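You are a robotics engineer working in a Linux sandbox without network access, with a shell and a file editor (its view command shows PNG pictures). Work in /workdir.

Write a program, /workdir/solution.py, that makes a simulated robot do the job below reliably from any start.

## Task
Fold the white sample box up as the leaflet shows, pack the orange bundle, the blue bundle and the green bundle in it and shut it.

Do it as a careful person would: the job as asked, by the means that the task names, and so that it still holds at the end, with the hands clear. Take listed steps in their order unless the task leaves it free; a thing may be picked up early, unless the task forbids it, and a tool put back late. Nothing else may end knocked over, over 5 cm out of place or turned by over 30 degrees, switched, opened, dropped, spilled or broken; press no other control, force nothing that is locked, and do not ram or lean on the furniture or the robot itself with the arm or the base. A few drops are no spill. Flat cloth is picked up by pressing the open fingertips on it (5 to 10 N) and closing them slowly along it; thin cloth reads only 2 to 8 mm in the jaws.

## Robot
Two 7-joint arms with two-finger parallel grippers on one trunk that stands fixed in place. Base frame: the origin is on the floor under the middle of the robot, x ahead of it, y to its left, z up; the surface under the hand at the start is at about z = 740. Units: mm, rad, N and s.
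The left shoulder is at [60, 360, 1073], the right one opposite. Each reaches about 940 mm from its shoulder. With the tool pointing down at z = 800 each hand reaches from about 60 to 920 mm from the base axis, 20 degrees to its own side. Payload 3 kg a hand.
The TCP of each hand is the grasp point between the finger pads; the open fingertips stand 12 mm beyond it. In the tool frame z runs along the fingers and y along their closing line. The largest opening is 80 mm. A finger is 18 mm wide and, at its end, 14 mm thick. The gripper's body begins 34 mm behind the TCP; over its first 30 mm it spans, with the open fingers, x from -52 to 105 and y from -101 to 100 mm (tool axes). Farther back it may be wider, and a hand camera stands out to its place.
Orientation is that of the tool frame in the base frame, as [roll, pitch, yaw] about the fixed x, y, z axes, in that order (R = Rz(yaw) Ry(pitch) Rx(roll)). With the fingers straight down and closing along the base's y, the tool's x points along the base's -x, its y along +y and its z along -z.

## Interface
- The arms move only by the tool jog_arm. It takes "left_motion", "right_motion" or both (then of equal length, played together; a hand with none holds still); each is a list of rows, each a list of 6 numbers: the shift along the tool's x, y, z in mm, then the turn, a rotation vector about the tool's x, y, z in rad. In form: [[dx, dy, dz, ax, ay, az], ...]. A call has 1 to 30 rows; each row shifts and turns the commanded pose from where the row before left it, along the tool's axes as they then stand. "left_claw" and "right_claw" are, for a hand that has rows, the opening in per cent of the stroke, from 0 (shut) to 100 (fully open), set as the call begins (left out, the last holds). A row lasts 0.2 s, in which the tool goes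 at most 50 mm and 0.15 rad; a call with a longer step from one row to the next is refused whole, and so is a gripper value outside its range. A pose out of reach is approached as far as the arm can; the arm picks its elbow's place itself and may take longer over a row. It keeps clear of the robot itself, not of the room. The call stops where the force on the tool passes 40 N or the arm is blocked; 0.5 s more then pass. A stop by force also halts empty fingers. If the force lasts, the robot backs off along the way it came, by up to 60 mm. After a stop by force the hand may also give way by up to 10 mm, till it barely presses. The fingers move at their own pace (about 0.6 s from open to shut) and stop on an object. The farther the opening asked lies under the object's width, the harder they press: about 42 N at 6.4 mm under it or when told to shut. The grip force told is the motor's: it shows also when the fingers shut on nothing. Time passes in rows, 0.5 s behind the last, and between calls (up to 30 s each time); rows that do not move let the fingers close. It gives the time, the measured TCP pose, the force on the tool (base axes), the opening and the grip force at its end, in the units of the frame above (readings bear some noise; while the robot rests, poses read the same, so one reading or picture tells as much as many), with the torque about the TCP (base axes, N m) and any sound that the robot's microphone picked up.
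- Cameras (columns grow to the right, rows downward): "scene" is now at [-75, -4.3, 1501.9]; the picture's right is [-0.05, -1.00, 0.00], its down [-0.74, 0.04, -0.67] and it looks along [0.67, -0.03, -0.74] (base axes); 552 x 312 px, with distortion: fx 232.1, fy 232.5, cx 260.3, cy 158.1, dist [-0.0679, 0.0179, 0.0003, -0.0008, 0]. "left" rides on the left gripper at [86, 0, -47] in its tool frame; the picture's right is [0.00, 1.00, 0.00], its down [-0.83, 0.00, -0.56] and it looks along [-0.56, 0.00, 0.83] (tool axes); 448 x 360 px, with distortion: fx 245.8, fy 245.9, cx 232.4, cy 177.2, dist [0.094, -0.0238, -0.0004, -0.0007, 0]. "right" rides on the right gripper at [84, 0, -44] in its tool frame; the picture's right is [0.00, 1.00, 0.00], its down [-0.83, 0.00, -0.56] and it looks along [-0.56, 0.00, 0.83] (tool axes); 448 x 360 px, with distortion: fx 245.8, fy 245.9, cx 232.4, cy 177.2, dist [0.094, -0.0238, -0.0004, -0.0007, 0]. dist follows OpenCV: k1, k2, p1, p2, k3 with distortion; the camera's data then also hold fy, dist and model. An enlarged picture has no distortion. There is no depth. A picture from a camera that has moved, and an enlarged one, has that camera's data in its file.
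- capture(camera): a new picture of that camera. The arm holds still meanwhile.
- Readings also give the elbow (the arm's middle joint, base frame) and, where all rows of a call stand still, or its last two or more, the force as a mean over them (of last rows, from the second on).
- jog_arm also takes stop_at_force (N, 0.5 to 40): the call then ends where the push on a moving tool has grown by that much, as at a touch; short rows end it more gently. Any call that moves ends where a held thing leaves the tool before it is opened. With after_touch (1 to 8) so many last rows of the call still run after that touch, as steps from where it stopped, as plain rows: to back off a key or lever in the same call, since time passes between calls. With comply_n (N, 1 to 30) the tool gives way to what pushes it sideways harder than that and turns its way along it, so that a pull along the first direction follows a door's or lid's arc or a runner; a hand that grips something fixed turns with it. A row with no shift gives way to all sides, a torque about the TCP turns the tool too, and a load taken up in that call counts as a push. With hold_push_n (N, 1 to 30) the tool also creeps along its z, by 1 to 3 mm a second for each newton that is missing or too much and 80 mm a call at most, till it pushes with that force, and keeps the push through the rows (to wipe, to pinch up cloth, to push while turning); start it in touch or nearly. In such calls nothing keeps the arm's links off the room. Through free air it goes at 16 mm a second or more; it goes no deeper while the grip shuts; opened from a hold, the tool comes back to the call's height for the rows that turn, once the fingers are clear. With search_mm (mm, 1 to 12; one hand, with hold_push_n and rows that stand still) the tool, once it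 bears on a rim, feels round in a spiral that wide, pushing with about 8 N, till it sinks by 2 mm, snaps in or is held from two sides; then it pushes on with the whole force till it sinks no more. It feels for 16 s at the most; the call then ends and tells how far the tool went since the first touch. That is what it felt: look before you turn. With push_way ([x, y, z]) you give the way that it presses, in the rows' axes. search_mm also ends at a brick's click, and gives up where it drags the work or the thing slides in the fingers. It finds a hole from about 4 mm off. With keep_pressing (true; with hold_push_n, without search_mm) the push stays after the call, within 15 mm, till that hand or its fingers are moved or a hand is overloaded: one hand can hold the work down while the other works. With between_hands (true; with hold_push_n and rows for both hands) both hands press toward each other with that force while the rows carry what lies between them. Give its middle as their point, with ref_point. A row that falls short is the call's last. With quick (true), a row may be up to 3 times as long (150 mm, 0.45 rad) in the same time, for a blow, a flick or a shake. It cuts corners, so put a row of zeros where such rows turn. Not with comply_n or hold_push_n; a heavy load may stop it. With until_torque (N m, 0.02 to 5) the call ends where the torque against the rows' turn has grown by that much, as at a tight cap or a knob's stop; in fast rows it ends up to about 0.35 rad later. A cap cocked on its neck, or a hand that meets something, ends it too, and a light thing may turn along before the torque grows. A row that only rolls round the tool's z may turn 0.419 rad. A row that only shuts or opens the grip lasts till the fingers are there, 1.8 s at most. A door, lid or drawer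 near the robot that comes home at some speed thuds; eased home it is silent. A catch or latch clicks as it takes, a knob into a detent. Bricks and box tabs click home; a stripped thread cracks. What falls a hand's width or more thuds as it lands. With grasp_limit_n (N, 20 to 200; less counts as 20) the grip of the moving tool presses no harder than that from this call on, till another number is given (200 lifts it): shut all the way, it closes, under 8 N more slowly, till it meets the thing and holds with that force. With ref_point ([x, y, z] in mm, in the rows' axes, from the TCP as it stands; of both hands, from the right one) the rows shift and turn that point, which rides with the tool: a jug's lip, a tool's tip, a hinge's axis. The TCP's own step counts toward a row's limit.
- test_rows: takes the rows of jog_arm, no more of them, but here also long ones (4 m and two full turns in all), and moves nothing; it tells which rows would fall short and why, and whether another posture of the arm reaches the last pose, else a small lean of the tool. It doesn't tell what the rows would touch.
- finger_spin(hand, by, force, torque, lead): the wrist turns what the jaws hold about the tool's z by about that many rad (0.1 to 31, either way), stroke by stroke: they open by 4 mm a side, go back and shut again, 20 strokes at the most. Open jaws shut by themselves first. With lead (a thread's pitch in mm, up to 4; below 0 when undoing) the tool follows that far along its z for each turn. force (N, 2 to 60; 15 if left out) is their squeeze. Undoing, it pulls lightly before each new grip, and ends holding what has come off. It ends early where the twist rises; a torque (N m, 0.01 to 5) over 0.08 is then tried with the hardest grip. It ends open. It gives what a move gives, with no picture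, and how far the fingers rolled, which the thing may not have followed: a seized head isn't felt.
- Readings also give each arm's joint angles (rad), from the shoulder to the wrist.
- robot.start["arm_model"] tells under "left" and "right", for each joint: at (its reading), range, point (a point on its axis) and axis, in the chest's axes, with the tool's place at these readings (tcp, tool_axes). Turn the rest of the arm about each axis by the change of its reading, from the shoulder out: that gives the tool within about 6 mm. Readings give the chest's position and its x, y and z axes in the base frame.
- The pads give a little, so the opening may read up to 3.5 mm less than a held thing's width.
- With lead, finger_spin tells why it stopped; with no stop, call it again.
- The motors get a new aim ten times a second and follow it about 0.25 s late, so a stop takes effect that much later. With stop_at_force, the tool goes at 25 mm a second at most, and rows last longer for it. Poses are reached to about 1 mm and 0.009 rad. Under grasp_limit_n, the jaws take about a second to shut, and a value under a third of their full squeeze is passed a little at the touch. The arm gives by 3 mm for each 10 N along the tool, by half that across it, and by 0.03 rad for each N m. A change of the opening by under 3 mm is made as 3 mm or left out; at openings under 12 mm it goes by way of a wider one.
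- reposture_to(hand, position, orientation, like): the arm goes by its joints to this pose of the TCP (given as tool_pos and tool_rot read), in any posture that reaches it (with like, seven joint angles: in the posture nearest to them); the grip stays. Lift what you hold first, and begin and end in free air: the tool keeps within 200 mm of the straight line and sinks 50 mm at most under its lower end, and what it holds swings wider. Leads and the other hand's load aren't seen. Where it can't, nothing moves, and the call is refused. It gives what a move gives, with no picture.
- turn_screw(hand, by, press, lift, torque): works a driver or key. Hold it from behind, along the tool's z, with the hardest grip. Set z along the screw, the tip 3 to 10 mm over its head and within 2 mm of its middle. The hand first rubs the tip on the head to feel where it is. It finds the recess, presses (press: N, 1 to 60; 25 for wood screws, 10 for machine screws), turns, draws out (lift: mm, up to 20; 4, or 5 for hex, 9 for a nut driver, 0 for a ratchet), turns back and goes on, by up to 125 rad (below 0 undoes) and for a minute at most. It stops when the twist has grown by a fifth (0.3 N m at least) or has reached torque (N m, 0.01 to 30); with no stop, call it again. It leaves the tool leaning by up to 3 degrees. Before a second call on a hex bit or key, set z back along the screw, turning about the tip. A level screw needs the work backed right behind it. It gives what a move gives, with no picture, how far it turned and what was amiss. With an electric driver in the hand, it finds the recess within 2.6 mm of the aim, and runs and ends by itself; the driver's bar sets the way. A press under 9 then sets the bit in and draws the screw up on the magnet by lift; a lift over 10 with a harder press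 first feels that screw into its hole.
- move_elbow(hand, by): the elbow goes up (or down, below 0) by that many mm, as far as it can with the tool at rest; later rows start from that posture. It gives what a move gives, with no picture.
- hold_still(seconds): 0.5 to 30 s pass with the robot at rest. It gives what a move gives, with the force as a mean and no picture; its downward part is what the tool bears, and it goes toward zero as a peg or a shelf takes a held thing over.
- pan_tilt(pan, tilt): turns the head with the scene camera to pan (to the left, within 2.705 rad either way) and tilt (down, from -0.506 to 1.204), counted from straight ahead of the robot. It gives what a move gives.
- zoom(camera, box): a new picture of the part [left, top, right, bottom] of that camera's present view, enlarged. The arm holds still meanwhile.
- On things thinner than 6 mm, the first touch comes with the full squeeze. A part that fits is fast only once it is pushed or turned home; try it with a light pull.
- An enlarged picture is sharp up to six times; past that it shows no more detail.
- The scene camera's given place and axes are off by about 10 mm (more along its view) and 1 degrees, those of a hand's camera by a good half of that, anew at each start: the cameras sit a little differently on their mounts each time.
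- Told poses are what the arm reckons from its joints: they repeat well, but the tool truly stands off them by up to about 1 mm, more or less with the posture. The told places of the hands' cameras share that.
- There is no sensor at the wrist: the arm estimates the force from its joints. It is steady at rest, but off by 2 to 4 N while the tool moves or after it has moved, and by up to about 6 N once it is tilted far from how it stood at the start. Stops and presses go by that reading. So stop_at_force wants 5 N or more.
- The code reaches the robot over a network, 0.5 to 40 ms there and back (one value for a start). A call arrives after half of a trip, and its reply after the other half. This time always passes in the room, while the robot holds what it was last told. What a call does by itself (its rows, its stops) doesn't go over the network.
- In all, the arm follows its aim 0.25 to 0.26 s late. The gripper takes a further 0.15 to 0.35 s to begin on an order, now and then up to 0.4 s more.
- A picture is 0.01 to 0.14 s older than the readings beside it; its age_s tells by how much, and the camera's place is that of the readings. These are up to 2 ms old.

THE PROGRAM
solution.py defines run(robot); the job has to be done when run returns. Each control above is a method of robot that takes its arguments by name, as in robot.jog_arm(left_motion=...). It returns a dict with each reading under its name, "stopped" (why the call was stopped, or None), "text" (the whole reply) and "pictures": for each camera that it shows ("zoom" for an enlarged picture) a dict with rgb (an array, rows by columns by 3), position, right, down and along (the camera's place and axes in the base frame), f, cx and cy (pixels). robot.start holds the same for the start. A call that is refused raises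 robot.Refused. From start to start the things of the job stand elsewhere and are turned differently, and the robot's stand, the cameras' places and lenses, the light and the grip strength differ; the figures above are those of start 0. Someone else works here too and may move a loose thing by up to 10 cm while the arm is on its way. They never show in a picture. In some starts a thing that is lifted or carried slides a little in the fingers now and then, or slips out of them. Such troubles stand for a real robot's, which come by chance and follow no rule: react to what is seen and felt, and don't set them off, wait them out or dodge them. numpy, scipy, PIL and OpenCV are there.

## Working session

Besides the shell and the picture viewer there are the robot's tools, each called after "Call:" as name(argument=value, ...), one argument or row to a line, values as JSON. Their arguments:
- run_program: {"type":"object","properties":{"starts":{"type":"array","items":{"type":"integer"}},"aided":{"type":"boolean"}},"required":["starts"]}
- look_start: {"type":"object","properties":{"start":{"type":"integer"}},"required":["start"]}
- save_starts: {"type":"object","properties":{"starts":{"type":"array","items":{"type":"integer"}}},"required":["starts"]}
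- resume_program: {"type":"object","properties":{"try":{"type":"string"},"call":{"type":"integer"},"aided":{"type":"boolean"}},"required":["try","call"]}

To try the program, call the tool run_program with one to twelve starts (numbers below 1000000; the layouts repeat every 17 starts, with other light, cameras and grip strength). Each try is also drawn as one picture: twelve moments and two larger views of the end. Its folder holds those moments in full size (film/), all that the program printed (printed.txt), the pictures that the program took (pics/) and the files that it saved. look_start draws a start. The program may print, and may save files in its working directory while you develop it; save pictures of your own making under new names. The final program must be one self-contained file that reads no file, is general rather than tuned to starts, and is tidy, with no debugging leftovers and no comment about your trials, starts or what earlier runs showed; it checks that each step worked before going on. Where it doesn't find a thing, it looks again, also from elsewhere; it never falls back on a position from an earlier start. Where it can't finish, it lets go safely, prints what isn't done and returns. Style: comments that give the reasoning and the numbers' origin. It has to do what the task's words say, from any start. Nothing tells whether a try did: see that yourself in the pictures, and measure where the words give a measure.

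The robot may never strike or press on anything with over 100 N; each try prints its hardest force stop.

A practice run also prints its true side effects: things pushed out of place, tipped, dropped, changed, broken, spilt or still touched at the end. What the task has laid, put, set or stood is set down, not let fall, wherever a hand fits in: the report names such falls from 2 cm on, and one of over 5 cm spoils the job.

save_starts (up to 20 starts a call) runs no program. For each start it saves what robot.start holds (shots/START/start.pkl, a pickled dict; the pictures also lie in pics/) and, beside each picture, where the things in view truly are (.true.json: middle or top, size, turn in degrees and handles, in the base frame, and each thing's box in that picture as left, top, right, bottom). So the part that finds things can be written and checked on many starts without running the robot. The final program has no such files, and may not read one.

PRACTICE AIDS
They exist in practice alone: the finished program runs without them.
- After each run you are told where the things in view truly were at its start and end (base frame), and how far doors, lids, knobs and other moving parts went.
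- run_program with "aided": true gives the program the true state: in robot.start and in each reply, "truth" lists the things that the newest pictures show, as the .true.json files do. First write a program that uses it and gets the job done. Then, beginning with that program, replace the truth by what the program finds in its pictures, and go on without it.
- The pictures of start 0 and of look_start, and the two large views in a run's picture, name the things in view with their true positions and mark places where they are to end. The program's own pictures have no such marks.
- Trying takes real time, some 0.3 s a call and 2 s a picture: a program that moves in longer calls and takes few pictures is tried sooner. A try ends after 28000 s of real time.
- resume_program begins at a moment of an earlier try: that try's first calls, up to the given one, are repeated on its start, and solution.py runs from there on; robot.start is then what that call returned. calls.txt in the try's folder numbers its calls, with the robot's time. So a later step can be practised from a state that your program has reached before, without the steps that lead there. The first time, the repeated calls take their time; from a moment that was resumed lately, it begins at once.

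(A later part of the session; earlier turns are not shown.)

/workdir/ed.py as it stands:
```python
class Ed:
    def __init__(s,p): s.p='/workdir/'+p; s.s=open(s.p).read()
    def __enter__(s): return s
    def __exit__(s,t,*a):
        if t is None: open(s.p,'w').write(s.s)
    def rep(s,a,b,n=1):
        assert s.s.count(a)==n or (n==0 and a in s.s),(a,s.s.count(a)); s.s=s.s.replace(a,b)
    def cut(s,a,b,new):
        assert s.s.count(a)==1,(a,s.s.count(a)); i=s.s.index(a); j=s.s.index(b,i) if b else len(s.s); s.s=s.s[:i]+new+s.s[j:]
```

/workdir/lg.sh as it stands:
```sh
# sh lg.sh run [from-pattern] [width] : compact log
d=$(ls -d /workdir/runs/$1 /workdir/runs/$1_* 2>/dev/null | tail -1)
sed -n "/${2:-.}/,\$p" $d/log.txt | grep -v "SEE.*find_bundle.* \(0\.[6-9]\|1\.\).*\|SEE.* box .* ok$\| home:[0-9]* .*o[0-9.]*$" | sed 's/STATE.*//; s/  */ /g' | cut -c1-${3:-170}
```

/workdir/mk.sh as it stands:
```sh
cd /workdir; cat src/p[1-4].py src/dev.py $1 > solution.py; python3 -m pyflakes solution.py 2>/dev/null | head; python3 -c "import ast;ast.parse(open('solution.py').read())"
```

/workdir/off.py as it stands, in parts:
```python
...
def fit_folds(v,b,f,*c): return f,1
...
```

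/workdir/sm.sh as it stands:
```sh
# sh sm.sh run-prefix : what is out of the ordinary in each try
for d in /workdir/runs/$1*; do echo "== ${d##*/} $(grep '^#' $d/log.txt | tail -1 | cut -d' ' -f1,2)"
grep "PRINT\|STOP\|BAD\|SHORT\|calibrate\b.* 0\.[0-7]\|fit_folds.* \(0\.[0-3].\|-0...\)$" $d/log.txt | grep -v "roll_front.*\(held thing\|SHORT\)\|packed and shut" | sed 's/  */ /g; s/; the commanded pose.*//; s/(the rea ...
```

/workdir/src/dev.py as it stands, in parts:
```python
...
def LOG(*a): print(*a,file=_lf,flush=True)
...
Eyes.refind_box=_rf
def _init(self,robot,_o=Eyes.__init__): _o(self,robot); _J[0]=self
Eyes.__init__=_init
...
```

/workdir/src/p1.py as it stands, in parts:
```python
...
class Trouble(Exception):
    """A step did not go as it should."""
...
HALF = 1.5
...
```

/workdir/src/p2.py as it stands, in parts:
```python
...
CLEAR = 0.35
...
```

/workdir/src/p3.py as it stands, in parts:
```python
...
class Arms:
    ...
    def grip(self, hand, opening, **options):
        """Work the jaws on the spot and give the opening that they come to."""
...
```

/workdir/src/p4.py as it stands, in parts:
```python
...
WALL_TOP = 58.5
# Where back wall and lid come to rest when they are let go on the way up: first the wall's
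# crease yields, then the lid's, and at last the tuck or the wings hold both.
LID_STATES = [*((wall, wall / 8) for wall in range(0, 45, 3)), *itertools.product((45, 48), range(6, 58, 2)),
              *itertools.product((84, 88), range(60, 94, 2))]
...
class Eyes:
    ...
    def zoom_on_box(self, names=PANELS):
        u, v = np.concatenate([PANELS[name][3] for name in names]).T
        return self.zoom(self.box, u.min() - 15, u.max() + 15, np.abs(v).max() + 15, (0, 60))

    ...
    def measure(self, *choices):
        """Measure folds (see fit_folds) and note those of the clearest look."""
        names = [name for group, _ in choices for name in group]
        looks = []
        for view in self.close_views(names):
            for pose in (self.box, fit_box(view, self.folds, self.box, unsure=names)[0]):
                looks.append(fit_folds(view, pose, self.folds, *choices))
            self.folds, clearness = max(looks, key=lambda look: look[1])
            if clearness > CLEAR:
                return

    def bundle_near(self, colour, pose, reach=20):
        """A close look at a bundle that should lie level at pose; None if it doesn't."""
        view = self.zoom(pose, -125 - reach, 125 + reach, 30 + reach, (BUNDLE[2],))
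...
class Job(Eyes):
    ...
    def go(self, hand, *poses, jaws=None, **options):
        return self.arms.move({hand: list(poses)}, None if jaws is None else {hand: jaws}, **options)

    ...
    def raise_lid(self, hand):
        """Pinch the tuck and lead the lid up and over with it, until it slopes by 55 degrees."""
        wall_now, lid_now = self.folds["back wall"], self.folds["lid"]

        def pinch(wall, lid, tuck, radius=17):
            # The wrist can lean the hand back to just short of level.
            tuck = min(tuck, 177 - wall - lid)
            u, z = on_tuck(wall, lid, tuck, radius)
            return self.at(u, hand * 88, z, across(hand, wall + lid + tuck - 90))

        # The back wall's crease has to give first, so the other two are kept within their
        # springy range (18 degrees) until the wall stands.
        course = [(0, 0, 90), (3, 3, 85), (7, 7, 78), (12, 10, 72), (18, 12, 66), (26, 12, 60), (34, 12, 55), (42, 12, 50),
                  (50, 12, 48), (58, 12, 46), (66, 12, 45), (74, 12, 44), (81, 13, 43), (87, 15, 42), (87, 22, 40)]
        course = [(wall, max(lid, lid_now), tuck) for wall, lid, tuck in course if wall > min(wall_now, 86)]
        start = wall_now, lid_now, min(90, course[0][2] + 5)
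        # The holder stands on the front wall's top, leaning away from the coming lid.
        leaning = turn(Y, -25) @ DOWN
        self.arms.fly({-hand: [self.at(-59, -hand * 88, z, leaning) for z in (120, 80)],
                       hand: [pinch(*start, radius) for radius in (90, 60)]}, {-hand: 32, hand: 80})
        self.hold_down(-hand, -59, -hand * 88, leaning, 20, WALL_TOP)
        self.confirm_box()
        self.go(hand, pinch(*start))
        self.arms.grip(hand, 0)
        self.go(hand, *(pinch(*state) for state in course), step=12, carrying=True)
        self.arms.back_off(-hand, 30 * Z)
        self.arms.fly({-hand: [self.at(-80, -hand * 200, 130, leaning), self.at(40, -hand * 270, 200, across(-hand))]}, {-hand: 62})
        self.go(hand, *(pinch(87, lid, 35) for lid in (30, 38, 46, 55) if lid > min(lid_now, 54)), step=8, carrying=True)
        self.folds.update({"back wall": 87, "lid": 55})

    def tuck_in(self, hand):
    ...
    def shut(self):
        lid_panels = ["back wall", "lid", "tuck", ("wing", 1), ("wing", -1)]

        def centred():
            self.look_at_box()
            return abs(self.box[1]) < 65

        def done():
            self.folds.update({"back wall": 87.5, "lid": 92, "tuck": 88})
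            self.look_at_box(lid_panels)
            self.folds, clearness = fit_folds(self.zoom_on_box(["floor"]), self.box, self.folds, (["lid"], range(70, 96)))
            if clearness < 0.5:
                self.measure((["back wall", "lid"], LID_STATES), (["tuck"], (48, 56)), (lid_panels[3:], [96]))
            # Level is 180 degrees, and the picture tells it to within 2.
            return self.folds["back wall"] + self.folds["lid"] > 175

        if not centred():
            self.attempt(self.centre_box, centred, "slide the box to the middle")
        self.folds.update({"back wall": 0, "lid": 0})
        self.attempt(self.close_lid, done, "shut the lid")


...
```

```bash
cd /workdir && cat > e1.py <<'E'
from ed import Ed
with Ed('src/p4.py') as e:
    e.rep('''        """Measure folds (see fit_folds) and note those of the clearest look."""''','''        """Measure folds (see fit_folds), note those of the clearest look and tell its clearness."""''')
    e.rep('''            if clearness > CLEAR:
                return

''','''            if clearness > CLEAR:
                break
        return clearness

''')
    e.rep('''# Where back wall and lid come''','''LID_PANELS = ["back wall", "lid", "tuck", ("wing", 1), ("wing", -1)]
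# Where back wall and lid come''')
    e.rep('''        lid_panels = ["back wall", "lid", "tuck", ("wing", 1), ("wing", -1)]

''','')
    e.rep('lid_panels','LID_PANELS',0)
    e.rep('''        self.arms.grip(hand, 0)
        self.go(hand, *(pinch(*state) for state in course)''','''        if self.arms.grip(hand, 0) < HALF:
            raise Trouble("the tuck is not between the jaws")
        self.go(hand, *(pinch(*state) for state in course)''')
    e.rep('''        self.go(hand, *(pinch(87, lid, 35) for lid in (30, 38, 46, 55) if lid > min(lid_now, 54)), step=8, carrying=True)
        self.folds.update({"back wall": 87, "lid": 55})
''','''        # A wall that jams tips the box up, and leading the lid on would then push it off the
        # table.  The pinching arm hides half of the tray.
        self.folds.update({"back wall": 87, "lid": course[-1][1]})
        if fit_box(self.zoom_on_box(), self.folds, self.box, unsure=LID_PANELS)[1] < 0.2:
            raise Trouble("the box did not stay flat on the table")
        self.go(hand, *(pinch(87, lid, 35) for lid in (30, 38, 46, 55) if lid > min(lid_now, 54)), step=8, carrying=True)
        self.folds["lid"] = 55
''')
    e.rep('''                self.measure((["back wall", "lid"], LID_STATES), (["tuck"], (48, 56)), (LID_PANELS[3:], [96]))
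''','''                clearness = self.measure((["back wall", "lid"], LID_STATES), (["tuck"], (48, 56)), (LID_PANELS[3:], [96]))
            if clearness < 0.25:
                raise Trouble("the lid is not to be seen")
''')
with Ed('src/dev.py') as e:
    e.rep('''def _init(''','''_fx=fit_box
def fit_box(*a,**k):
    r=_fx(*a,**k)
    if sys._getframe(1).f_code.co_name=='raise_lid': LOG('  FLAT %.2f'%r[1],r[0]-a[2])
    return r
def _init(''')
E
python3 e1.py && sh mk.sh && time python3 off.py 3 7 12 2>&1 | tail -8 | cut -c1-220; cat off.py | head -60
```

```text
3 fold_ears      arms  50 nub/nub | short 0 0 | low 46 lbody | q4min 1.16 | lim 0.39 r4 | xmax 812  [ 526. -110.    0.]
While trying to shut the lid: the tuck is not between the jaws
3 shut           arms 167 body/bulge | short 0 0 | low 61 rbody | q4min 1.22 | lim 0.09 l7 | xmax 873  [538. -40.   0.]
   aside orange 1 [649. 108.  -4.] -> [528. 123.   0.]
7 fold_ears      arms  50 nub/nub | short 0 0 | low 46 lbody | q4min 1.06 | lim 0.37 l2 | xmax 812  [526. -65.   0.]
While trying to shut the lid: the tuck is not between the jaws
12 fold_ears      arms  50 nub/nub | short 0 0 | low 46 lbody | q4min 1.28 | lim 0.44 l4 | xmax 812  [526.  45.   0.]
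While trying to shut the lid: the tuck is not between the jaws
"""offline kinematic run of the whole job with vision replaced by truth"""
import sys
exec(open('vt.py').read())
for p in('p3','p4'): exec(open(f'src/{p}.py').read())
import fake,traceback,os
ALL=os.environ.get('ALL')
class F(fake.Fake):
    def reposture_to(s,hand,position,orientation,like):
        R=Rotation.from_euler('xyz',orientation).as_matrix(); s.q[hand],e=fake.ik(hand,np.array(like),np.array(position),R,40); s.cmd[hand]=(np.array(position),R); return s.reply()
    def jog_arm(s,**k):
        for h in('left','right'):
            for r in k.get(h+'_motion',[]): assert np.linalg.norm(r[:3])<=50 and np.linalg.norm(r[3:])<=.15,r
        r=super().jog_arm(**k)
        for h in('left','right'):
            if k.get('grasp_limit_n')==25 and h+'_motion' in k: r[h+'_opening']=44
        r['heard']='click, click'; return r
def fit_folds(v,b,f,*c): return f,1
class O(Job):
    def picture(s,c): return None
    def zoom_on_box(s,*a): return None
    def look_at_box(s,*c): pass
    def measure(s,*c):
        if c[0][0]==['back wall']: s.folds.update({'back wall':88,'lid':92})
    def zoom(s,*a): return 1
    def confirm_box(s): pass
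    def look_at_bundles(s): s.arms.home()
    def bundle_near(s,c,p,*a): return p
    def hold_down(s,hand,u,v,axes,force,z=3): s.go(hand,*(s.at(u,v,z+a,axes) for a in(15,0)))
    def move_bundle(s,c,h,g):
        w=s.way_in(c,h); Job.move_bundle(s,c,h,g)
        if w[0]: print('   way_in',c,w)
        if not g[3]: print('   aside',c,h,s.bundles[c][:3].round(),'->',g[:3].round()); s.bundles[c]=g
def sim(i,box=None,verbose=True):
    st=pickle.load(open(f'shots/{i}/start.pkl','rb')); T=truth(i); f=F(st); j=O(f)
    j.box=tpose(T['white sample box'],90) if box is None else box; j.bundles={c:np.r_[tpose(T[c+' bundle']),0,0,0] for c in COLOURS}
    m={0:(473,-22),1:(424,-72),2:(424,-72),3:(473,-72),4:(424,-22),5:(473,-122),6:(424,-22),7:(424,-72),8:(424,-22),9:(473,28),10:(473,78),11:(424,-72),12:(473,78),13:(473,78),14:(424,-72),15:(424,-72),16:(473,28)}[i]
    j.mat=vec(m[0]+2,m[1]-3,0); j.mat_half=310
    global calibrate; calibrate=lambda shots,p:(p,j.fix,1); j.scene=type('S',(),{'correct':lambda s,f:0})()
    j.arms.home(); f.reset(); out={}
    for n in('calibrated','fold_sides','fold_ears','fold_front','fold_lid_flaps','pack','shut'):
        getattr(j,n)(); out[n]=(f.clr,max(f.short.values()),f.lim,f.low,f.q4); r=f.report()
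        if verbose and (ALL or out[n][0][0]<17 or out[n][1]>1 or out[n][2][0]<.15 or n=='fold_ears'): print(i,'%-14s'%n,r[:-9],j.box.round())
    return out,j,f
TILT=float(os.environ.get('TILT',15))
def one(i):
    import io,contextlib
    b=io.StringIO()
    with contextlib.redirect_stdout(b):
        try: sim(i)
        except Exception: print(i,'EXC',traceback.format_exc()[-300:])
    return b.getvalue()
if __name__=='__main__':
    from multiprocessing import Pool
    for r in Pool(2).imap(one,list(map(int,sys.argv[1:]))): print(r,end='')
real	0m14.438s
user	0m21.596s
sys	0m0.158s
```

```bash
cd /workdir && python3 - <<'E'
from ed import Ed
with Ed('off.py') as e:
    e.rep("        r['heard']=","            if k.get(h+'_claw')==0 and not r[h+'_opening']>2: r[h+'_opening']=2.7\n        r['heard']=")
    e.rep("def fit_folds(v,b,f,*c): return f,1","def fit_folds(v,b,f,*c): return f,1\ndef fit_box(v,f,b,**k): return b,1")
    e.rep("'lid':92})\n","'lid':92})\n        return 1\n")
E
python3 off.py 3 12 2>&1 | tail -8 | cut -c1-220; sh mk.sh
```

```text
   aside blue -1 [ 599. -349. -161.] -> [ 601. -351. -180.]
3 fold_ears      arms  50 nub/nub | short 0 0 | low 46 lbody | q4min 1.16 | lim 0.39 r4 | xmax 812  [ 526. -110.    0.]
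3 shut           arms  28 nub/l6 | short 0 0 | low 24 rnub | q4min 1.15 | lim 0.09 l7 | xmax 872  [536. -40.   0.]
12 fold_ears      arms  50 nub/nub | short 0 0 | low 46 lbody | q4min 1.28 | lim 0.44 l4 | xmax 812  [526.  45.   0.]
```

Call:
run_program(
  starts=[12,14,15,16,3,7],
  aided=true,
)

```text
start 12: the program ran to its end; ended at 731 s after 457 calls; force stops 1, the hardest at 40 N; side effects: none; picture: runs/063_start12/film.png
truly, at the start (base frame, mm): white sample box middle [590.0, 48.0, 741.0], turned -95.0 degrees; orange bundle middle [677.0, 274.0, 748.0], turned -2.0 degrees; white sample box inside top [592.0, 47.0, 743.0], turned -95.0 degrees; blue bundle middle [630.0, -202.0, 748.0], turned -171.0 degrees; green bundle middle [700.0, 357.0, 748.0], turned -1.0 degrees; white sample box left front ear middle [515.0, 207.0, 741.0], turned to -0.0 degrees (shut 90.0, open 0.0); wire staple middle [645.0, -305.0, 757.0], turned -90.0 degrees; wire staple middle [690.0, -305.0, 757.0], turned -90.0 degrees; wire staple middle [600.0, -305.0, 757.0], turned -90.0 degrees; white sample box left side middle [603.0, 200.0, 741.0], turned to 0.0 degrees (shut 90.0, open 0.0); white sample box right back ear middle [665.0, -112.0, 741.0], turned to 0.0 degrees (shut 90.0, open 0.0); black thumb nut middle [650.0, 458.0, 747.0], turned -90.0 degrees; white sample box right side middle [578.0, -105.0, 741.0], turned to 0.0 degrees (shut 90.0, open 0.0); white sample box right lid wing middle [753.0, -107.0, 741.0], turned to 0.0 degrees (shut 90.0, open 0.0); white sample box left back ear middle [690.0, 193.0, 741.0], turned to 0.0 degrees (shut 90.0, open 0.0); scrap tray middle [540.0, 560.0, 752.0], turned -90.0 degrees
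truly, at the end (base frame, mm): white sample box middle [537.0, 43.0, 741.0], turned -90.0 degrees; orange bundle middle [539.0, 42.0, 751.0], turned -90.0 degrees; white sample box inside top [539.0, 43.0, 743.0], turned -90.0 degrees; blue bundle middle [543.0, 42.0, 767.0], turned -90.0 degrees; notched rail middle [570.0, -505.0, 753.0], turned -90.0 degrees; wire staple middle [600.0, -305.0, 757.0], turned -90.0 degrees; scrap tray middle [540.0, 560.0, 752.0], turned -90.0 degrees; black thumb nut middle [650.0, 458.0, 747.0], turned -90.0 degrees; wire staple middle [645.0, -305.0, 757.0], turned -90.0 degrees; wire staple middle [690.0, -305.0, 757.0], turned -90.0 degrees; black thumb nut middle [720.0, 458.0, 747.0], turned -90.0 degrees; white sample box left side middle [536.0, 169.0, 768.0], turned to 90.3 degrees (shut 90.0, open 0.0); white sample box left lid wing middle [541.0, 162.0, 775.0], turned to 97.3 degrees (shut 90.0, open 0.0); clamp bar middle [720.0, 515.0, 744.0], turned 0.0 degrees; white sample box left back ear middle [595.0, 140.0, 768.0], turned to 89.5 degrees (shut 90.0, open 0.0); black thumb nut middle [790.0, 458.0, 747.0], turned -90.0 degrees
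truly, parts that move: white sample box left front ear turns from 90 (shut) to 0 (open) degrees: -0 at the start, -64.6 to 146.9 on the way, 89.6 at the end; white sample box left side turns from 90 (shut) to 0 (open) degrees: 0 at the start, 0 to 156.6 on the way, 90.3 at the end; white sample box right back ear turns from 90 (shut) to 0 (open) degrees: 0 at the start, -57.1 to 148 on the way, 89.5 at the end; white sample box right side turns from 90 (shut) to 0 (open) degrees: 0 at the start, 0 to 154.3 on the way, 90.2 at the end; white sample box right lid wing turns from 90 (shut) to 0 (open) degrees: 0 at the start, 0 to 162 on the way, 95.8 at the end; white sample box left back ear turns from 90 (shut) to 0 (open) degrees: 0 at the start, -64.6 to 147.9 on the way, 89.5 at the end; white sample box left lid wing turns from 90 (shut) to 0 (open) degrees: 0 at the start, 0 to 165.6 on the way, 97.3 at the end; white sample box back wall turns from 90 (shut) to 0 (open) degrees: -0 at the start, -1.2 to 90.5 on the way, 87.6 at the end
While trying to lock the front wall: stopped in row 4 (left hand): the force on the tool passed its limit at 40 N (the readings are from after the stop); the commanded pose is now the measured one
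The box is folded, packed and shut.

start 14: the program ran to its end; ended at 624 s after 405 calls; force stops 0; side effects: none; picture: runs/063_start14/film.png
truly, at the start (base frame, mm): white sample box middle [584.0, -86.0, 741.0], turned -84.0 degrees; orange bundle middle [545.0, 133.0, 748.0], turned 0.0 degrees; white sample box inside top [586.0, -86.0, 743.0], turned -84.0 degrees; blue bundle middle [591.0, -361.0, 748.0], turned 179.0 degrees; green bundle middle [574.0, 207.0, 748.0], turned 4.0 degrees; white sample box right front ear middle [514.0, -248.0, 741.0], turned to -0.0 degrees (shut 90.0, open 0.0); black thumb nut middle [600.0, 308.0, 747.0], turned -90.0 degrees; white sample box right side middle [601.0, -238.0, 741.0], turned to 0.0 degrees (shut 90.0, open 0.0); white sample box wall top middle [467.0, -99.0, 741.0], turned to -0.0 degrees (shut 90.0, open 0.0); white sample box front wall middle [496.0, -96.0, 741.0], turned to -0.0 degrees (shut 90.0, open 0.0); white sample box inner wall middle [438.0, -103.0, 741.0], turned to -0.0 degrees (shut 90.0, open 0.0); black thumb nut middle [670.0, 308.0, 747.0], turned -90.0 degrees; white sample box left side middle [567.0, 66.0, 741.0], turned to 0.0 degrees (shut 90.0, open 0.0); white sample box left back ear middle [654.0, 76.0, 741.0], turned to 0.0 degrees (shut 90.0, open 0.0); white sample box left front ear middle [480.0, 56.0, 741.0], turned to -0.0 degrees (shut 90.0, open 0.0); clamp bar middle [670.0, 365.0, 744.0], turned 0.0 degrees
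truly, at the end (base frame, mm): white sample box middle [532.0, -39.0, 741.0], turned -90.0 degrees; orange bundle middle [533.0, -39.0, 751.0], turned -90.0 degrees; white sample box inside top [533.0, -39.0, 743.0], turned -90.0 degrees; blue bundle middle [533.0, -40.0, 767.0], turned -90.0 degrees; green bundle middle [531.0, -39.0, 783.0], turned -90.0 degrees; wire staple middle [550.0, -455.0, 757.0], turned -90.0 degrees; scrap tray middle [490.0, 410.0, 752.0], turned -90.0 degrees; wire staple middle [595.0, -455.0, 757.0], turned -90.0 degrees; wire staple middle [640.0, -455.0, 757.0], turned -90.0 degrees; black thumb nut middle [600.0, 308.0, 747.0], turned -90.0 degrees; clamp bar middle [670.0, 365.0, 744.0], turned 0.0 degrees; long squeegee middle [663.0, 540.0, 768.0], turned -90.0 degrees; black thumb nut middle [670.0, 308.0, 747.0], turned -90.0 degrees; notched rail middle [520.0, -655.0, 753.0], turned -90.0 degrees; white sample box right side middle [532.0, -165.0, 768.0], turned to 90.1 degrees (shut 90.0, open 0.0); white sample box right lid wing middle [536.0, -159.0, 776.0], turned to 96.0 degrees (shut 90.0, open 0.0)
truly, parts that move: white sample box right front ear turns from 90 (shut) to 0 (open) degrees: -0 at the start, -52.9 to 146.4 on the way, 89.6 at the end; white sample box right side turns from 90 (shut) to 0 (open) degrees: 0 at the start, 0 to 153.1 on the way, 90.1 at the end; white sample box wall top turns from 90 (shut) to 0 (open) degrees: -0 at the start, -0 to 97.5 on the way, 81.9 at the end; white sample box front wall turns from 90 (shut) to 0 (open) degrees: -0 at the start, -0 to 91 on the way, 89.5 at the end; white sample box inner wall turns from 90 (shut) to 0 (open) degrees: -0 at the start, -0 to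 110.2 on the way, 97.3 at the end; white sample box left side turns from 90 (shut) to 0 (open) degrees: 0 at the start, 0 to 154.2 on the way, 90.1 at the end; white sample box left back ear turns from 90 (shut) to 0 (open) degrees: 0 at the start, -56.6 to 148.7 on the way, 89.5 at the end; white sample box left front ear turns from 90 (shut) to 0 (open) degrees: -0 at the start, -56.6 to 145.4 on the way, 89.6 at the end
The box is folded, packed and shut.

start 15: the program ran to its end; ended at 711 s after 454 calls; force stops 1, the hardest at 40 N; side effects: none; picture: runs/063_start15/film.png
truly, at the start (base frame, mm): white sample box middle [591.0, -148.0, 741.0], turned -83.0 degrees; orange bundle middle [624.0, 118.0, 748.0], turned 5.0 degrees; white sample box inside top [593.0, -148.0, 743.0], turned -83.0 degrees; blue bundle middle [582.0, -363.0, 748.0], turned -2.0 degrees; green bundle middle [611.0, 210.0, 748.0], turned -1.0 degrees; white sample box right front ear middle [523.0, -311.0, 741.0], turned to -0.0 degrees (shut 90.0, open 0.0); wire staple middle [550.0, -455.0, 757.0], turned -90.0 degrees; white sample box right side middle [610.0, -300.0, 741.0], turned to 0.0 degrees (shut 90.0, open 0.0); wire staple middle [595.0, -455.0, 757.0], turned -90.0 degrees; white sample box wall top middle [474.0, -162.0, 741.0], turned to -0.0 degrees (shut 90.0, open 0.0); white sample box front wall middle [504.0, -159.0, 741.0], turned to -0.0 degrees (shut 90.0, open 0.0); white sample box inner wall middle [445.0, -166.0, 741.0], turned to -0.0 degrees (shut 90.0, open 0.0); wire staple middle [640.0, -455.0, 757.0], turned -90.0 degrees; white sample box right back ear middle [697.0, -289.0, 741.0], turned to 0.0 degrees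 (shut 90.0, open 0.0); white sample box left front ear middle [486.0, -7.0, 741.0], turned to -0.0 degrees (shut 90.0, open 0.0); white sample box left side middle [573.0, 4.0, 741.0], turned to 0.0 degrees (shut 90.0, open 0.0)
truly, at the end (base frame, mm): white sample box middle [537.0, -40.0, 741.0], turned -90.0 degrees; orange bundle middle [541.0, -41.0, 751.0], turned -90.0 degrees; white sample box inside top [538.0, -40.0, 743.0], turned -90.0 degrees; blue bundle middle [538.0, -39.0, 767.0], turned 90.0 degrees; green bundle middle [539.0, -40.0, 783.0], turned -90.0 degrees; wire staple middle [550.0, -455.0, 757.0], turned -90.0 degrees; scrap tray middle [490.0, 410.0, 752.0], turned -90.0 degrees; wire staple middle [595.0, -455.0, 757.0], turned -90.0 degrees; wire staple middle [640.0, -455.0, 757.0], turned -90.0 degrees; black thumb nut middle [600.0, 308.0, 747.0], turned -90.0 degrees; clamp bar middle [670.0, 365.0, 744.0], turned 0.0 degrees; long squeegee middle [663.0, 540.0, 768.0], turned -90.0 degrees; black thumb nut middle [670.0, 308.0, 747.0], turned -90.0 degrees; notched rail middle [520.0, -655.0, 753.0], turned -90.0 degrees; white sample box right lid wing middle [540.0, -160.0, 776.0], turned to 94.7 degrees (shut 90.0, open 0.0); white sample box right side middle [536.0, -166.0, 768.0], turned to 90.2 degrees (shut 90.0, open 0.0)
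truly, parts that move: white sample box right front ear turns from 90 (shut) to 0 (open) degrees: -0 at the start, -56.8 to 148.5 on the way, 89.6 at the end; white sample box right side turns from 90 (shut) to 0 (open) degrees: 0 at the start, 0 to 154.2 on the way, 90.2 at the end; white sample box wall top turns from 90 (shut) to 0 (open) degrees: -0 at the start, -0 to 98.6 on the way, 80.8 at the end; white sample box front wall turns from 90 (shut) to 0 (open) degrees: -0 at the start, -0 to 90.6 on the way, 89.5 at the end; white sample box inner wall turns from 90 (shut) to 0 (open) degrees: -0 at the start, -0 to 114.5 on the way, 98.3 at the end; white sample box right back ear turns from 90 (shut) to 0 (open) degrees: 0 at the start, -56.8 to 149.1 on the way, 89.5 at the end; white sample box left front ear turns from 90 (shut) to 0 (open) degrees: -0 at the start, -59 to 146.9 on the way, 89.6 at the end; white sample box left side turns from 90 (shut) to 0 (open) degrees: 0 at the start, 0 to 154.9 on the way, 90.2 at the end
While trying to lock the front wall: stopped in row 4 (right hand): the force on the tool passed its limit at 40 N (the readings are from after the stop); the commanded pose is now the measured one
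The box is folded, packed and shut.

start 16: the program ran to its end; ended at 633 s after 406 calls; force stops 0; side effects: none; picture: runs/063_start16/film.png
truly, at the start (base frame, mm): white sample box middle [604.0, -26.0, 741.0], turned -87.0 degrees; orange bundle middle [708.0, 248.0, 748.0], turned 4.0 degrees; white sample box inside top [606.0, -26.0, 743.0], turned -87.0 degrees; blue bundle middle [695.0, -241.0, 748.0], turned 177.0 degrees; green bundle middle [599.0, 324.0, 748.0], turned -4.0 degrees; white sample box left front ear middle [508.0, 122.0, 741.0], turned to -0.0 degrees (shut 90.0, open 0.0); white sample box left side middle [596.0, 127.0, 741.0], turned to 0.0 degrees (shut 90.0, open 0.0); white sample box right side middle [613.0, -179.0, 741.0], turned to 0.0 degrees (shut 90.0, open 0.0); white sample box right back ear middle [700.0, -174.0, 741.0], turned to 0.0 degrees (shut 90.0, open 0.0); white sample box left back ear middle [683.0, 132.0, 741.0], turned to 0.0 degrees (shut 90.0, open 0.0); white sample box right front ear middle [526.0, -184.0, 741.0], turned to -0.0 degrees (shut 90.0, open 0.0); wire staple middle [645.0, -355.0, 757.0], turned -90.0 degrees; white sample box front wall middle [516.0, -31.0, 741.0], turned to -0.0 degrees (shut 90.0, open 0.0); wire staple middle [600.0, -355.0, 757.0], turned -90.0 degrees; white sample box wall top middle [486.0, -33.0, 741.0], turned to -0.0 degrees (shut 90.0, open 0.0); white sample box inner wall middle [457.0, -34.0, 741.0], turned to -0.0 degrees (shut 90.0, open 0.0)
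truly, at the end (base frame, mm): white sample box middle [528.0, 7.0, 741.0], turned -91.0 degrees; orange bundle middle [531.0, 7.0, 751.0], turned -91.0 degrees; white sample box inside top [530.0, 7.0, 743.0], turned -91.0 degrees; blue bundle middle [530.0, 6.0, 767.0], turned -91.0 degrees; wire staple middle [600.0, -355.0, 757.0], turned -90.0 degrees; scrap tray middle [540.0, 510.0, 752.0], turned -90.0 degrees; wire staple middle [645.0, -355.0, 757.0], turned -90.0 degrees; notched rail middle [570.0, -555.0, 753.0], turned -90.0 degrees; black thumb nut middle [650.0, 408.0, 747.0], turned -90.0 degrees; wire staple middle [690.0, -355.0, 757.0], turned -90.0 degrees; black thumb nut middle [720.0, 408.0, 747.0], turned -90.0 degrees; clamp bar middle [720.0, 465.0, 744.0], turned 0.0 degrees; white sample box left side middle [530.0, 133.0, 768.0], turned to 90.4 degrees (shut 90.0, open 0.0); white sample box left lid wing middle [534.0, 128.0, 776.0], turned to 93.8 degrees (shut 90.0, open 0.0); white sample box right side middle [527.0, -119.0, 768.0], turned to 90.4 degrees (shut 90.0, open 0.0); white sample box right lid wing middle [531.0, -113.0, 776.0], turned to 94.7 degrees (shut 90.0, open 0.0)
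truly, parts that move: white sample box left front ear turns from 90 (shut) to 0 (open) degrees: -0 at the start, -56 to 147.9 on the way, 89.6 at the end; white sample box left side turns from 90 (shut) to 0 (open) degrees: 0 at the start, 0 to 154 on the way, 90.4 at the end; white sample box right side turns from 90 (shut) to 0 (open) degrees: 0 at the start, 0 to 154.1 on the way, 90.4 at the end; white sample box right back ear turns from 90 (shut) to 0 (open) degrees: 0 at the start, -56.4 to 148.7 on the way, 89.5 at the end; white sample box left back ear turns from 90 (shut) to 0 (open) degrees: 0 at the start, -56 to 148.6 on the way, 89.5 at the end; white sample box right front ear turns from 90 (shut) to 0 (open) degrees: -0 at the start, -56.5 to 147.3 on the way, 89.6 at the end; white sample box front wall turns from 90 (shut) to 0 (open) degrees: -0 at the start, -0 to 90.6 on the way, 89.5 at the end; white sample box wall top turns from 90 (shut) to 0 (open) degrees: -0 at the start, -0 to 98.5 on the way, 81.7 at the end
The box is folded, packed and shut.

start 3: the program ran to its end; ended at 654 s after 422 calls; force stops 0; side effects: none; picture: runs/063_start3/film.png
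truly, at the start (base frame, mm): white sample box middle [587.0, -117.0, 741.0], turned -90.0 degrees; orange bundle middle [646.0, 127.0, 748.0], turned 2.0 degrees; white sample box inside top [589.0, -117.0, 743.0], turned -90.0 degrees; blue bundle middle [599.0, -349.0, 748.0], turned -161.0 degrees; green bundle middle [756.0, 216.0, 748.0], turned 0.0 degrees; white sample box right side middle [587.0, -270.0, 741.0], turned to 0.0 degrees (shut 90.0, open 0.0); white sample box right back ear middle [675.0, -270.0, 741.0], turned to 0.0 degrees (shut 90.0, open 0.0); white sample box right front ear middle [500.0, -270.0, 741.0], turned to -0.0 degrees (shut 90.0, open 0.0); wire staple middle [600.0, -455.0, 757.0], turned -90.0 degrees; wire staple middle [645.0, -455.0, 757.0], turned -90.0 degrees; wire staple middle [690.0, -455.0, 757.0], turned -90.0 degrees; white sample box right lid wing middle [762.0, -258.0, 741.0], turned to 0.0 degrees (shut 90.0, open 0.0); white sample box back wall middle [675.0, -117.0, 741.0], turned to -0.0 degrees (shut 90.0, open 0.0); white sample box front wall middle [499.0, -117.0, 741.0], turned to -0.0 degrees (shut 90.0, open 0.0); white sample box wall top middle [469.0, -117.0, 741.0], turned to -0.0 degrees (shut 90.0, open 0.0); white sample box inner wall middle [440.0, -117.0, 741.0], turned to -0.0 degrees (shut 90.0, open 0.0)
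truly, at the end (base frame, mm): white sample box middle [530.0, -41.0, 741.0], turned -89.0 degrees; orange bundle middle [533.0, -41.0, 751.0], turned -89.0 degrees; white sample box inside top [532.0, -40.0, 743.0], turned -89.0 degrees; blue bundle middle [532.0, -41.0, 767.0], turned -89.0 degrees; green bundle middle [531.0, -40.0, 783.0], turned -89.0 degrees; scrap tray middle [540.0, 410.0, 752.0], turned -90.0 degrees; wire staple middle [600.0, -455.0, 757.0], turned -90.0 degrees; wire staple middle [645.0, -455.0, 757.0], turned -90.0 degrees; wire staple middle [690.0, -455.0, 757.0], turned -90.0 degrees; black thumb nut middle [650.0, 308.0, 747.0], turned -90.0 degrees; clamp bar middle [720.0, 365.0, 744.0], turned 0.0 degrees; white sample box right lid wing middle [536.0, -161.0, 776.0], turned to 95.1 degrees (shut 90.0, open 0.0); white sample box right side middle [533.0, -167.0, 768.0], turned to 90.2 degrees (shut 90.0, open 0.0); notched rail middle [570.0, -655.0, 753.0], turned -90.0 degrees; long squeegee middle [713.0, 540.0, 768.0], turned -90.0 degrees; black thumb nut middle [720.0, 308.0, 747.0], turned -90.0 degrees
truly, parts that move: white sample box right side turns from 90 (shut) to 0 (open) degrees: 0 at the start, 0 to 155.7 on the way, 90.2 at the end; white sample box right back ear turns from 90 (shut) to 0 (open) degrees: 0 at the start, -61.6 to 147.8 on the way, 89.5 at the end; white sample box right front ear turns from 90 (shut) to 0 (open) degrees: -0 at the start, -61.6 to 146.9 on the way, 89.6 at the end; white sample box right lid wing turns from 90 (shut) to 0 (open) degrees: 0 at the start, 0 to 162 on the way, 95.1 at the end; white sample box back wall turns from 90 (shut) to 0 (open) degrees: -0 at the start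, -0.1 to 90.5 on the way, 87.6 at the end; white sample box front wall turns from 90 (shut) to 0 (open) degrees: -0 at the start, -0 to 90.6 on the way, 89.5 at the end; white sample box wall top turns from 90 (shut) to 0 (open) degrees: -0 at the start, -0 to 98.4 on the way, 81.4 at the end; white sample box inner wall turns from 90 (shut) to 0 (open) degrees: -0 at the start, -0 to 109.2 on the way, 97.7 at the end
The box is folded, packed and shut.

start 7: the program ran to its end; ended at 634 s after 403 calls; force stops 0; side effects: none; picture: runs/063_start7/film.png
truly, at the start (base frame, mm): white sample box middle [555.0, -131.0, 741.0], turned -82.0 degrees; orange bundle middle [649.0, 108.0, 748.0], turned -4.0 degrees; white sample box inside top [556.0, -131.0, 743.0], turned -82.0 degrees; blue bundle middle [706.0, -346.0, 748.0], turned -6.0 degrees; green bundle middle [559.0, 197.0, 748.0], turned -5.0 degrees; black thumb nut middle [600.0, 308.0, 747.0], turned -90.0 degrees; black thumb nut middle [670.0, 308.0, 747.0], turned -90.0 degrees; white sample box right side middle [577.0, -282.0, 741.0], turned to 0.0 degrees (shut 90.0, open 0.0); white sample box right back ear middle [663.0, -270.0, 741.0], turned to 0.0 degrees (shut 90.0, open 0.0); clamp bar middle [670.0, 365.0, 744.0], turned 0.0 degrees; wire staple middle [595.0, -455.0, 757.0], turned -90.0 degrees; wire staple middle [640.0, -455.0, 757.0], turned -90.0 degrees; wire staple middle [550.0, -455.0, 757.0], turned -90.0 degrees; white sample box left back ear middle [619.0, 33.0, 741.0], turned to 0.0 degrees (shut 90.0, open 0.0); black thumb nut middle [740.0, 308.0, 747.0], turned -90.0 degrees; white sample box right front ear middle [490.0, -295.0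, 741.0], turned to -0.0 degrees (shut 90.0, open 0.0)
truly, at the end (base frame, mm): white sample box middle [531.0, -42.0, 741.0], turned -89.0 degrees; orange bundle middle [534.0, -43.0, 751.0], turned -89.0 degrees; white sample box inside top [533.0, -42.0, 743.0], turned -89.0 degrees; blue bundle middle [534.0, -42.0, 767.0], turned 91.0 degrees; green bundle middle [534.0, -43.0, 783.0], turned -89.0 degrees; wire staple middle [550.0, -455.0, 757.0], turned -90.0 degrees; scrap tray middle [490.0, 410.0, 752.0], turned -90.0 degrees; wire staple middle [595.0, -455.0, 757.0], turned -90.0 degrees; wire staple middle [640.0, -455.0, 757.0], turned -90.0 degrees; black thumb nut middle [600.0, 308.0, 747.0], turned -90.0 degrees; clamp bar middle [670.0, 365.0, 744.0], turned 0.0 degrees; long squeegee middle [663.0, 540.0, 768.0], turned -90.0 degrees; black thumb nut middle [670.0, 308.0, 747.0], turned -90.0 degrees; notched rail middle [520.0, -655.0, 753.0], turned -90.0 degrees; white sample box right lid wing middle [537.0, -163.0, 776.0], turned to 95.4 degrees (shut 90.0, open 0.0); white sample box right side middle [533.0, -169.0, 768.0], turned to 90.2 degrees (shut 90.0, open 0.0)
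truly, parts that move: white sample box right side turns from 90 (shut) to 0 (open) degrees: 0 at the start, 0 to 155.6 on the way, 90.2 at the end; white sample box right back ear turns from 90 (shut) to 0 (open) degrees: 0 at the start, -61.1 to 148.2 on the way, 89.5 at the end; white sample box left back ear turns from 90 (shut) to 0 (open) degrees: 0 at the start, -62.3 to 149.2 on the way, 89.5 at the end; white sample box right front ear turns from 90 (shut) to 0 (open) degrees: -0 at the start, -61.2 to 147.1 on the way, 89.6 at the end; white sample box left lid wing turns from 90 (shut) to 0 (open) degrees: 0 at the start, 0 to 162.3 on the way, 96 at the end; white sample box lid turns from 90 (shut) to 0 (open) degrees: -0 at the start, -0 to 91.4 on the way, 91.4 at the end; white sample box lid flap turns from 90 (shut) to 0 (open) degrees: -0 at the start, -0 to 103.3 on the way, 88.2 at the end; white sample box back wall turns from 90 (shut) to 0 (open) degrees: -0 at the start, -0.2 to 90.5 on the way, 87.6 at the end
The box is folded, packed and shut.
```

```bash
cd /workdir; sh sm.sh 063 170 12; grep -h FLAT runs/063*/log.txt; for s in 12 15; do sh lg.sh 063_start$s "STAGE fold_front" 190 | grep -A12 "roll_front.*o3[04]\.\|roll_front.*o29" | head -26; done
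```

```text
== 063_start12 #455 t731
 SEE measure:892 fit_folds LS 92.0(92.3) LB 0.0(-34.9) 0.36
 SEE measure:892 fit_folds LS 92.0(92.3) LB 0.0(-34.9) 0.34
#201 t348 roll_front:1321 r F[-4 -1 4] d[-1.9 0.3 6.3] o11.3 box=(532,44,1,1) BW=0.7 IW=109.1 FW=90.4 WT=71.0 RB=85.3 STOP stopped in row 4 (left hand): the force on the 
PRINT While trying to lock the front wall: stopped in row 4 (left hand): the force on the tool passed its limit at 40 N 
#405 t650 descend:1042 l F[ 0 -1 0] d[0.1 1.1 0. ] o43.6 gr=(540,43,783,-88,0) STOP stopped in row 2 (left hand): the force on the tool changed by as much as was asked
== 063_start14 #403 t624
== 063_start15 #452 t710
#220 t362 roll_front:1321 l F[ 1 -1 5] d[-1.3 0.4 6.3] o11.1 box=(532,-114,0,1) BW=1.0 IW=109.1 FW=90.4 WT=71.0 RW=0.5 STOP stopped in row 4 (right hand): the force on th
PRINT While trying to lock the front wall: stopped in row 4 (right hand): the force on the tool passed its limit at 40 N 
== 063_start16 #404 t633
== 063_start3 #420 t654
 SEE calibrated:834 calibrate [ 587.4 -117.1 0.1] 0.89
== 063_start7 #401 t634
  FLAT 0.42 [-2.   0.8  1. ]
  FLAT 0.62 [-0.7 -0.8 -0.3]
  FLAT 0.60 [-0.2 -1.5 -0.3]
  FLAT 0.42 [-1.6  1.   0.9]
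  FLAT 0.63 [-3.7 -1.9 -0.6]
  FLAT 0.54 [-0.3 -0.9 -0.3]
#196 t341 roll_front:1313 r F[3 0 7] d[1.7 0.6 4.8] o34.8 RF=92.1 IW=35.3
#197 t342 roll_front:1314 r F[ 2 -1 5] d[ 2.4 -0.1 4.3] o30.1 RF=91.1 IW=49.4
#198 t344 roll_front:1315 r F[ 2 -2 4] d[ 2.3 -0.2 3.6] o30.2 RF=90.2 IW=57.9
#199 t344 roll_front:1316 r F[ 7 -1 3] d[ 4.1 -0.1 3.7] o30.6 IW=59.1
#200 t346 roll_front:1318 r F[6 1 2] d[ 2.6 -0.1 4. ] o27.4 RF=89.6 IW=64.2 FW=88.9 WT=96.0
#201 t348 roll_front:1321 r F[-4 -1 4] d[-1.9 0.3 6.3] o11.3 box=(532,44,1,1) BW=0.7 IW=109.1 FW=90.4 WT=71.0 RB=85.3 STOP stopped in row 4 (left hand): the force on the tool passed its limi
PRINT While trying to lock the front wall: stopped in row 4 (left hand): the force on the tool passed its limit at 40 N (the readings are from after the stop); the commanded pose is now the 
#202 t350 let_go:674 l F[1 1 3] d[0. 0. 0.] o79.9
#203 t351 let_go:675 l F[0 0 0] d[-1. -0.5 -0.7] o80.0 box=(533,44,0,1) LS=90.6
#204 t352 let_go:676 l F[ 0 -1 0] d[0.4 0.2 0. ] o80.0 LF=89.9
#205 t355 let_go:674 r F[-2 0 -2] d[-0.1 0.1 -0.3] o27.4 box=(533,44,0,0) IW=108.4 FW=89.8 WT=69.8 BW=-0.1
#206 t356 let_go:675 r F[-1 -1 0] d[ 0.1 -0.1 -2.1] o27.4
#207 t357 let_go:676 r F[-1 0 -1] d[0.1 0.1 0.5] o27.4
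#211 t364 roll_front:1297 l F[0 0 0] d[ 0.3 -0.8 0.3] o80.0 r F[ 3 0 -2] d[ 0.8 -0.8 -2.2] o0.0
#212 t365 roll_front:1297 r F[ 2 2 -2] d[0.9 0.3 0.5] o0.0
#213 t367 hold_down:968 l F[-2 2 8] d[ 0.6 -0.7 4. ] o79.9
--
#228 t395 roll_front:1313 r F[-2 0 -1] d[1. 0.1 1.2] o34.2
#229 t396 roll_front:1314 r F[ 1 -1 -1] d[ 0.4 -0.5 0.2] o30.2 IW=107.4
#230 t398 roll_front:1315 r F[1 0 0] d[0.3 0.2 0.6] o30.2
#231 t398 roll_front:1316 r F[ 2 -1 0] d[0.5 0.1 0.1] o30.2
#232 t401 roll_front:1318 r F[-8 -4 2] d[-2.5 0.2 1.5] o12.4 box=(536,43,1,0) FW=90.5 IW=109.9
#233 t402 roll_front:1321 r F[-4 -4 3] d[0.3 0.2 2.6] o11.3 box=(537,43,1,1) BW=1.3 IW=110.4
#234 t403 roll_front:1325 r F[-2 -2 4] d[0.3 0.2 2.6] o10.2 IW=111.1 WT=68.9
#235 t404 roll_front:1325 r F[-2 -3 1] d[0.6 0.2 2.3] o9.2 IW=112.2 WT=67.8
#236 t405 roll_front:1325 r F[-2 0 -1] d[0.4 0.2 0.4] o9.1 box=(537,43,1,0) BW=0.3 IW=114.4 WT=65.5
#215 t355 roll_front:1313 l F[ 1 -2 7] d[1.8 0.1 4.6] o34.8 LF=90.8 IW=34.8
#216 t356 roll_front:1314 l F[ 1 -2 6] d[2. 0.7 2.9] o30.2 box=(527,-114,0,0) LF=90.0 IW=50.1
#217 t357 roll_front:1315 l F[ 3 -1 5] d[2. 0.8 3.2] o30.2 IW=58.0
#218 t358 roll_front:1316 l F[5 0 7] d[4. 0.7 3.4] o30.5 IW=59.0
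#219 t360 roll_front:1318 l F[2 0 9] d[2.6 0.8 3.4] o27.5 IW=64.2 FW=88.9 WT=95.9
#220 t362 roll_front:1321 l F[ 1 -1 5] d[-1.3 0.4 6.3] o11.1 box=(532,-114,0,1) BW=1.0 IW=109.1 FW=90.4 WT=71.0 RW=0.5 STOP stopped in row 4 (right hand): the force on the tool passed its li
PRINT While trying to lock the front wall: stopped in row 4 (right hand): the force on the tool passed its limit at 40 N (the readings are from after the stop); the commanded pose is now the
#221 t364 let_go:674 l F[1 0 2] d[-0.1 0.1 0.1] o27.5 box=(532,-114,0,0) BW=0.0 FW=89.8 WT=69.6
#222 t365 let_go:675 l F[ 0 0 -1] d[-0.1 0.2 -1.8] o27.5 box=(533,-114,0,0)
#223 t366 let_go:676 l F[ 1 -1 0] d[ 0.2 -0.3 -0.3] o27.5 RS=90.3
#224 t368 let_go:674 r F[-1 -3 3] d[0. 0. 0.] o79.9
#225 t369 let_go:675 r F[-1 -1 2] d[-0.1 -0.2 -0.6] o79.9 IW=108.6
#226 t370 let_go:676 r F[ 0 -2 0] d[0.2 0.3 0.1] o79.9
#227 t373 home:681 l F[ 0 -1 1] d[-0.3 -0.6 0.9] o27.5 r F[ 1 -1 1] d[ 0.1 -0.4 -1. ] o79.9 RF=89.6
#229 t378 roll_front:1297 l F[ 2 -2 0] d[-0.6 -0.2 0.9] o0.0 r F[-3 -3 0] d[-0.5 0.6 -0.3] o79.9
#230 t380 hold_down:968 r F[-2 -3 9] d[-0. -0.1 3.2] o79.9
--
#245 t408 roll_front:1313 l F[ 1 -2 0] d[-0.5 0.9 0. ] o34.0
#246 t409 roll_front:1314 l F[ 0 -1 1] d[-0.4 0.5 -0.1] o30.0 IW=106.6
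#247 t411 roll_front:1315 l F[ 0 -1 3] d[-1.2 0.2 0.1] o30.0
#248 t411 roll_front:1316 l F[2 0 2] d[-0.3 0.5 -0.2] o30.0
#249 t414 roll_front:1318 l F[-6 2 5] d[-2.8 0.7 0.9] o12.4 box=(536,-114,-1,0) FW=90.5 IW=110.0
#250 t415 roll_front:1321 l F[0 1 4] d[0.2 0.5 1.7] o11.6 box=(536,-114,-1,1) BW=1.2 IW=110.6
#251 t416 roll_front:1325 l F[-2 2 5] d[0.1 0.4 1.6] o10.3 IW=111.3 WT=68.8
#252 t417 roll_front:1325 l F[0 1 3] d[0.3 0.4 1.4] o9.2 IW=112.4 WT=67.6
#253 t418 roll_front:1325 l F[ 2 -1 -2] d[-0.4 0.5 -0.5] o8.9 box=(536,-114,-1,0) BW=0.2 IW=114.5 WT=65.4
```

```bash
cd /workdir && for d in 063_start14 063_start16 063_start3 063_start7 054_start11 054_start9 054_start10 050_start18 050_start21; do echo "== $d"; sh lg.sh $d "STAGE fold_front" 150 | grep -m1 -A7 "roll_front.*o30\.[0-9].*IW=5[6-9]" | tail -7 | cut -d' ' -f1,3-; done; grep -n "STAGE fold_front" runs/063_start1[25]/log.txt | cut -c1-70
```

```text
== 063_start14
== 063_start16
#205 roll_front:1316 r F[8 2 6] d[4.2 1.1 2.6] o31.5 IW=59.4
#206 roll_front:1318 r F[2 0 8] d[1.6 1. 3.3] o23.9 box=(527,8,0,0) IW=82.2 FW=89.2 WT=83.1
#207 roll_front:1321 r F[-7 -2 10] d[-1.8 0.9 3.3] o18.7 box=(528,8,0,0) IW=100.7 FW=90.5 WT=70.9
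#208 roll_front:1325 r F[-7 -3 8] d[-2.1 0.9 2.5] o11.2 IW=109.8 WT=70.3
#209 roll_front:1325 r F[ 2 -1 4] d[1. 0.9 1.3] o9.9
#210 roll_front:1325 r F[5 1 2] d[1.2 0.9 0.7] o9.4 FW=90.0
#211 roll_front:1325 r F[7 2 2] d[2.3 1. 1.3] o10.7 IW=101.4 WT=79.0
== 063_start3
#216 roll_front:1316 l F[11 -2 7] d[3.9 0.2 2.9] o31.1 IW=60.5
#217 roll_front:1318 l F[10 -2 6] d[3. 0.1 2.9] o27.8 IW=64.7 FW=88.9 WT=95.6
#218 roll_front:1321 l F[-12 6 13] d[-4.7 -0.4 3.9] o12.3 box=(529,-108,0,0) IW=109.2 FW=90.5 WT=70.9
#219 roll_front:1325 l F[ 3 -1 7] d[ 2.2 -0.4 2.5] o10.7
#220 roll_front:1325 l F[ 6 -2 4] d[ 1.9 -0.4 1.7] o9.6
#221 roll_front:1325 l F[ 6 -2 1] d[ 1.8 -0.4 1.1] o9.2 box=(529,-107,0,0) FW=89.9
#222 roll_front:1325 l F[8 0 7] d[ 3. -0.6 3. ] o10.1 box=(529,-108,0,1) BW=0.6 FW=90.4 IW=102.1 WT=78.3 LS=90.7
== 063_start7
#199 roll_front:1316 l F[ 6 -2 4] d[ 4.2 -0.6 2.8] o30.8 LF=89.8 IW=59.6
#200 roll_front:1318 l F[3 1 5] d[ 2.5 -0.7 2.9] o27.6 box=(527,-86,0,0) IW=67.5 FW=88.9 WT=93.5
#201 roll_front:1321 l F[-12 3 13] d[-3.4 -0.6 4. ] o11.9 box=(530,-86,0,0) IW=109.9 FW=90.5 WT=70.2
#202 roll_front:1325 l F[ 7 -2 3] d[ 3.5 -0.8 2.7] o10.5
#203 roll_front:1325 l F[ 8 -5 2] d[ 3.5 -0.6 2.7] o9.4 IW=110.6 WT=69.5
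#204 roll_front:1325 l F[ 6 -1 2] d[ 3.3 -0.7 1.5] o9.1 FW=90.0
#205 roll_front:1325 l F[ 7 -1 4] d[ 4.5 -0.8 3.3] o10.1 box=(530,-86,0,1) BW=0.8 IW=103.6 WT=76.7
== 054_start11
== 054_start9
#200 roll_front:1251 l F[5 2 6] d[ 3.1 -0.2 2.9] o23.8 IW=82.6 FW=90.2 WT=81.9
#201 roll_front:1255 l F[-7 5 10] d[-1.8 -0.3 3.3] o10.9 box=(529,-10,0,0) IW=109.7 WT=70.4
#202 roll_front:1255 l F[8 0 4] d[ 3.8 -0.3 1.8] o9.8 box=(528,-10,0,0)
#203 roll_front:1255 l F[ 8 -1 1] d[ 3. -0.6 1.3] o9.4 box=(528,-11,0,0)
#204 roll_front:1255 l F[9 0 1] d[ 3.8 -0.8 2.1] o10.5 IW=101.4 WT=79.1
#205 roll_front:1255 l F[6 0 4] d[ 4. -0.8 3.1] o13.3 box=(527,-11,0,0) IW=100.2 WT=80.3 HEARD click, click
#206 roll_front:1255 l F[7 0 4] d[ 4. -0.7 3.5] o16.0 IW=99.1 WT=81.4
== 054_start10
#198 roll_front:1251 r F[4 0 5] d[ 1.9 -0.4 3.4] o27.0 box=(527,27,0,0) RF=89.6 IW=66.6 FW=88.9 WT=94.2
#199 roll_front:1255 r F[-2 0 5] d[-2.1 -0.4 3.9] o20.2 IW=90.5 FW=90.5 WT=76.6
#200 roll_front:1255 r F[-5 -2 7] d[-2.7 -0.3 2.8] o9.7 box=(529,26,0,0) IW=110.1 WT=70.0
#201 roll_front:1255 r F[9 4 0] d[ 2. -0.4 1.9] o9.4 box=(528,26,0,0) FW=90.0
#202 roll_front:1255 r F[7 1 2] d[ 2.6 -0.2 2. ] o10.8 IW=101.0 WT=79.4
#203 roll_front:1255 r F[6 2 4] d[ 2.8 -0.3 3.2] o13.3 IW=99.9 WT=80.5 HEARD click, click
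#204 roll_front:1255 r F[5 2 8] d[ 2.8 -0.3 3.6] o16.2 IW=98.4 WT=82.1
== 050_start18
== 050_start21
runs/063_start12/log.txt:195:STAGE fold_front call 179 STATE {'fix': {
runs/063_start15/log.txt:216:STAGE fold_front call 197 STATE {'fix': {
```

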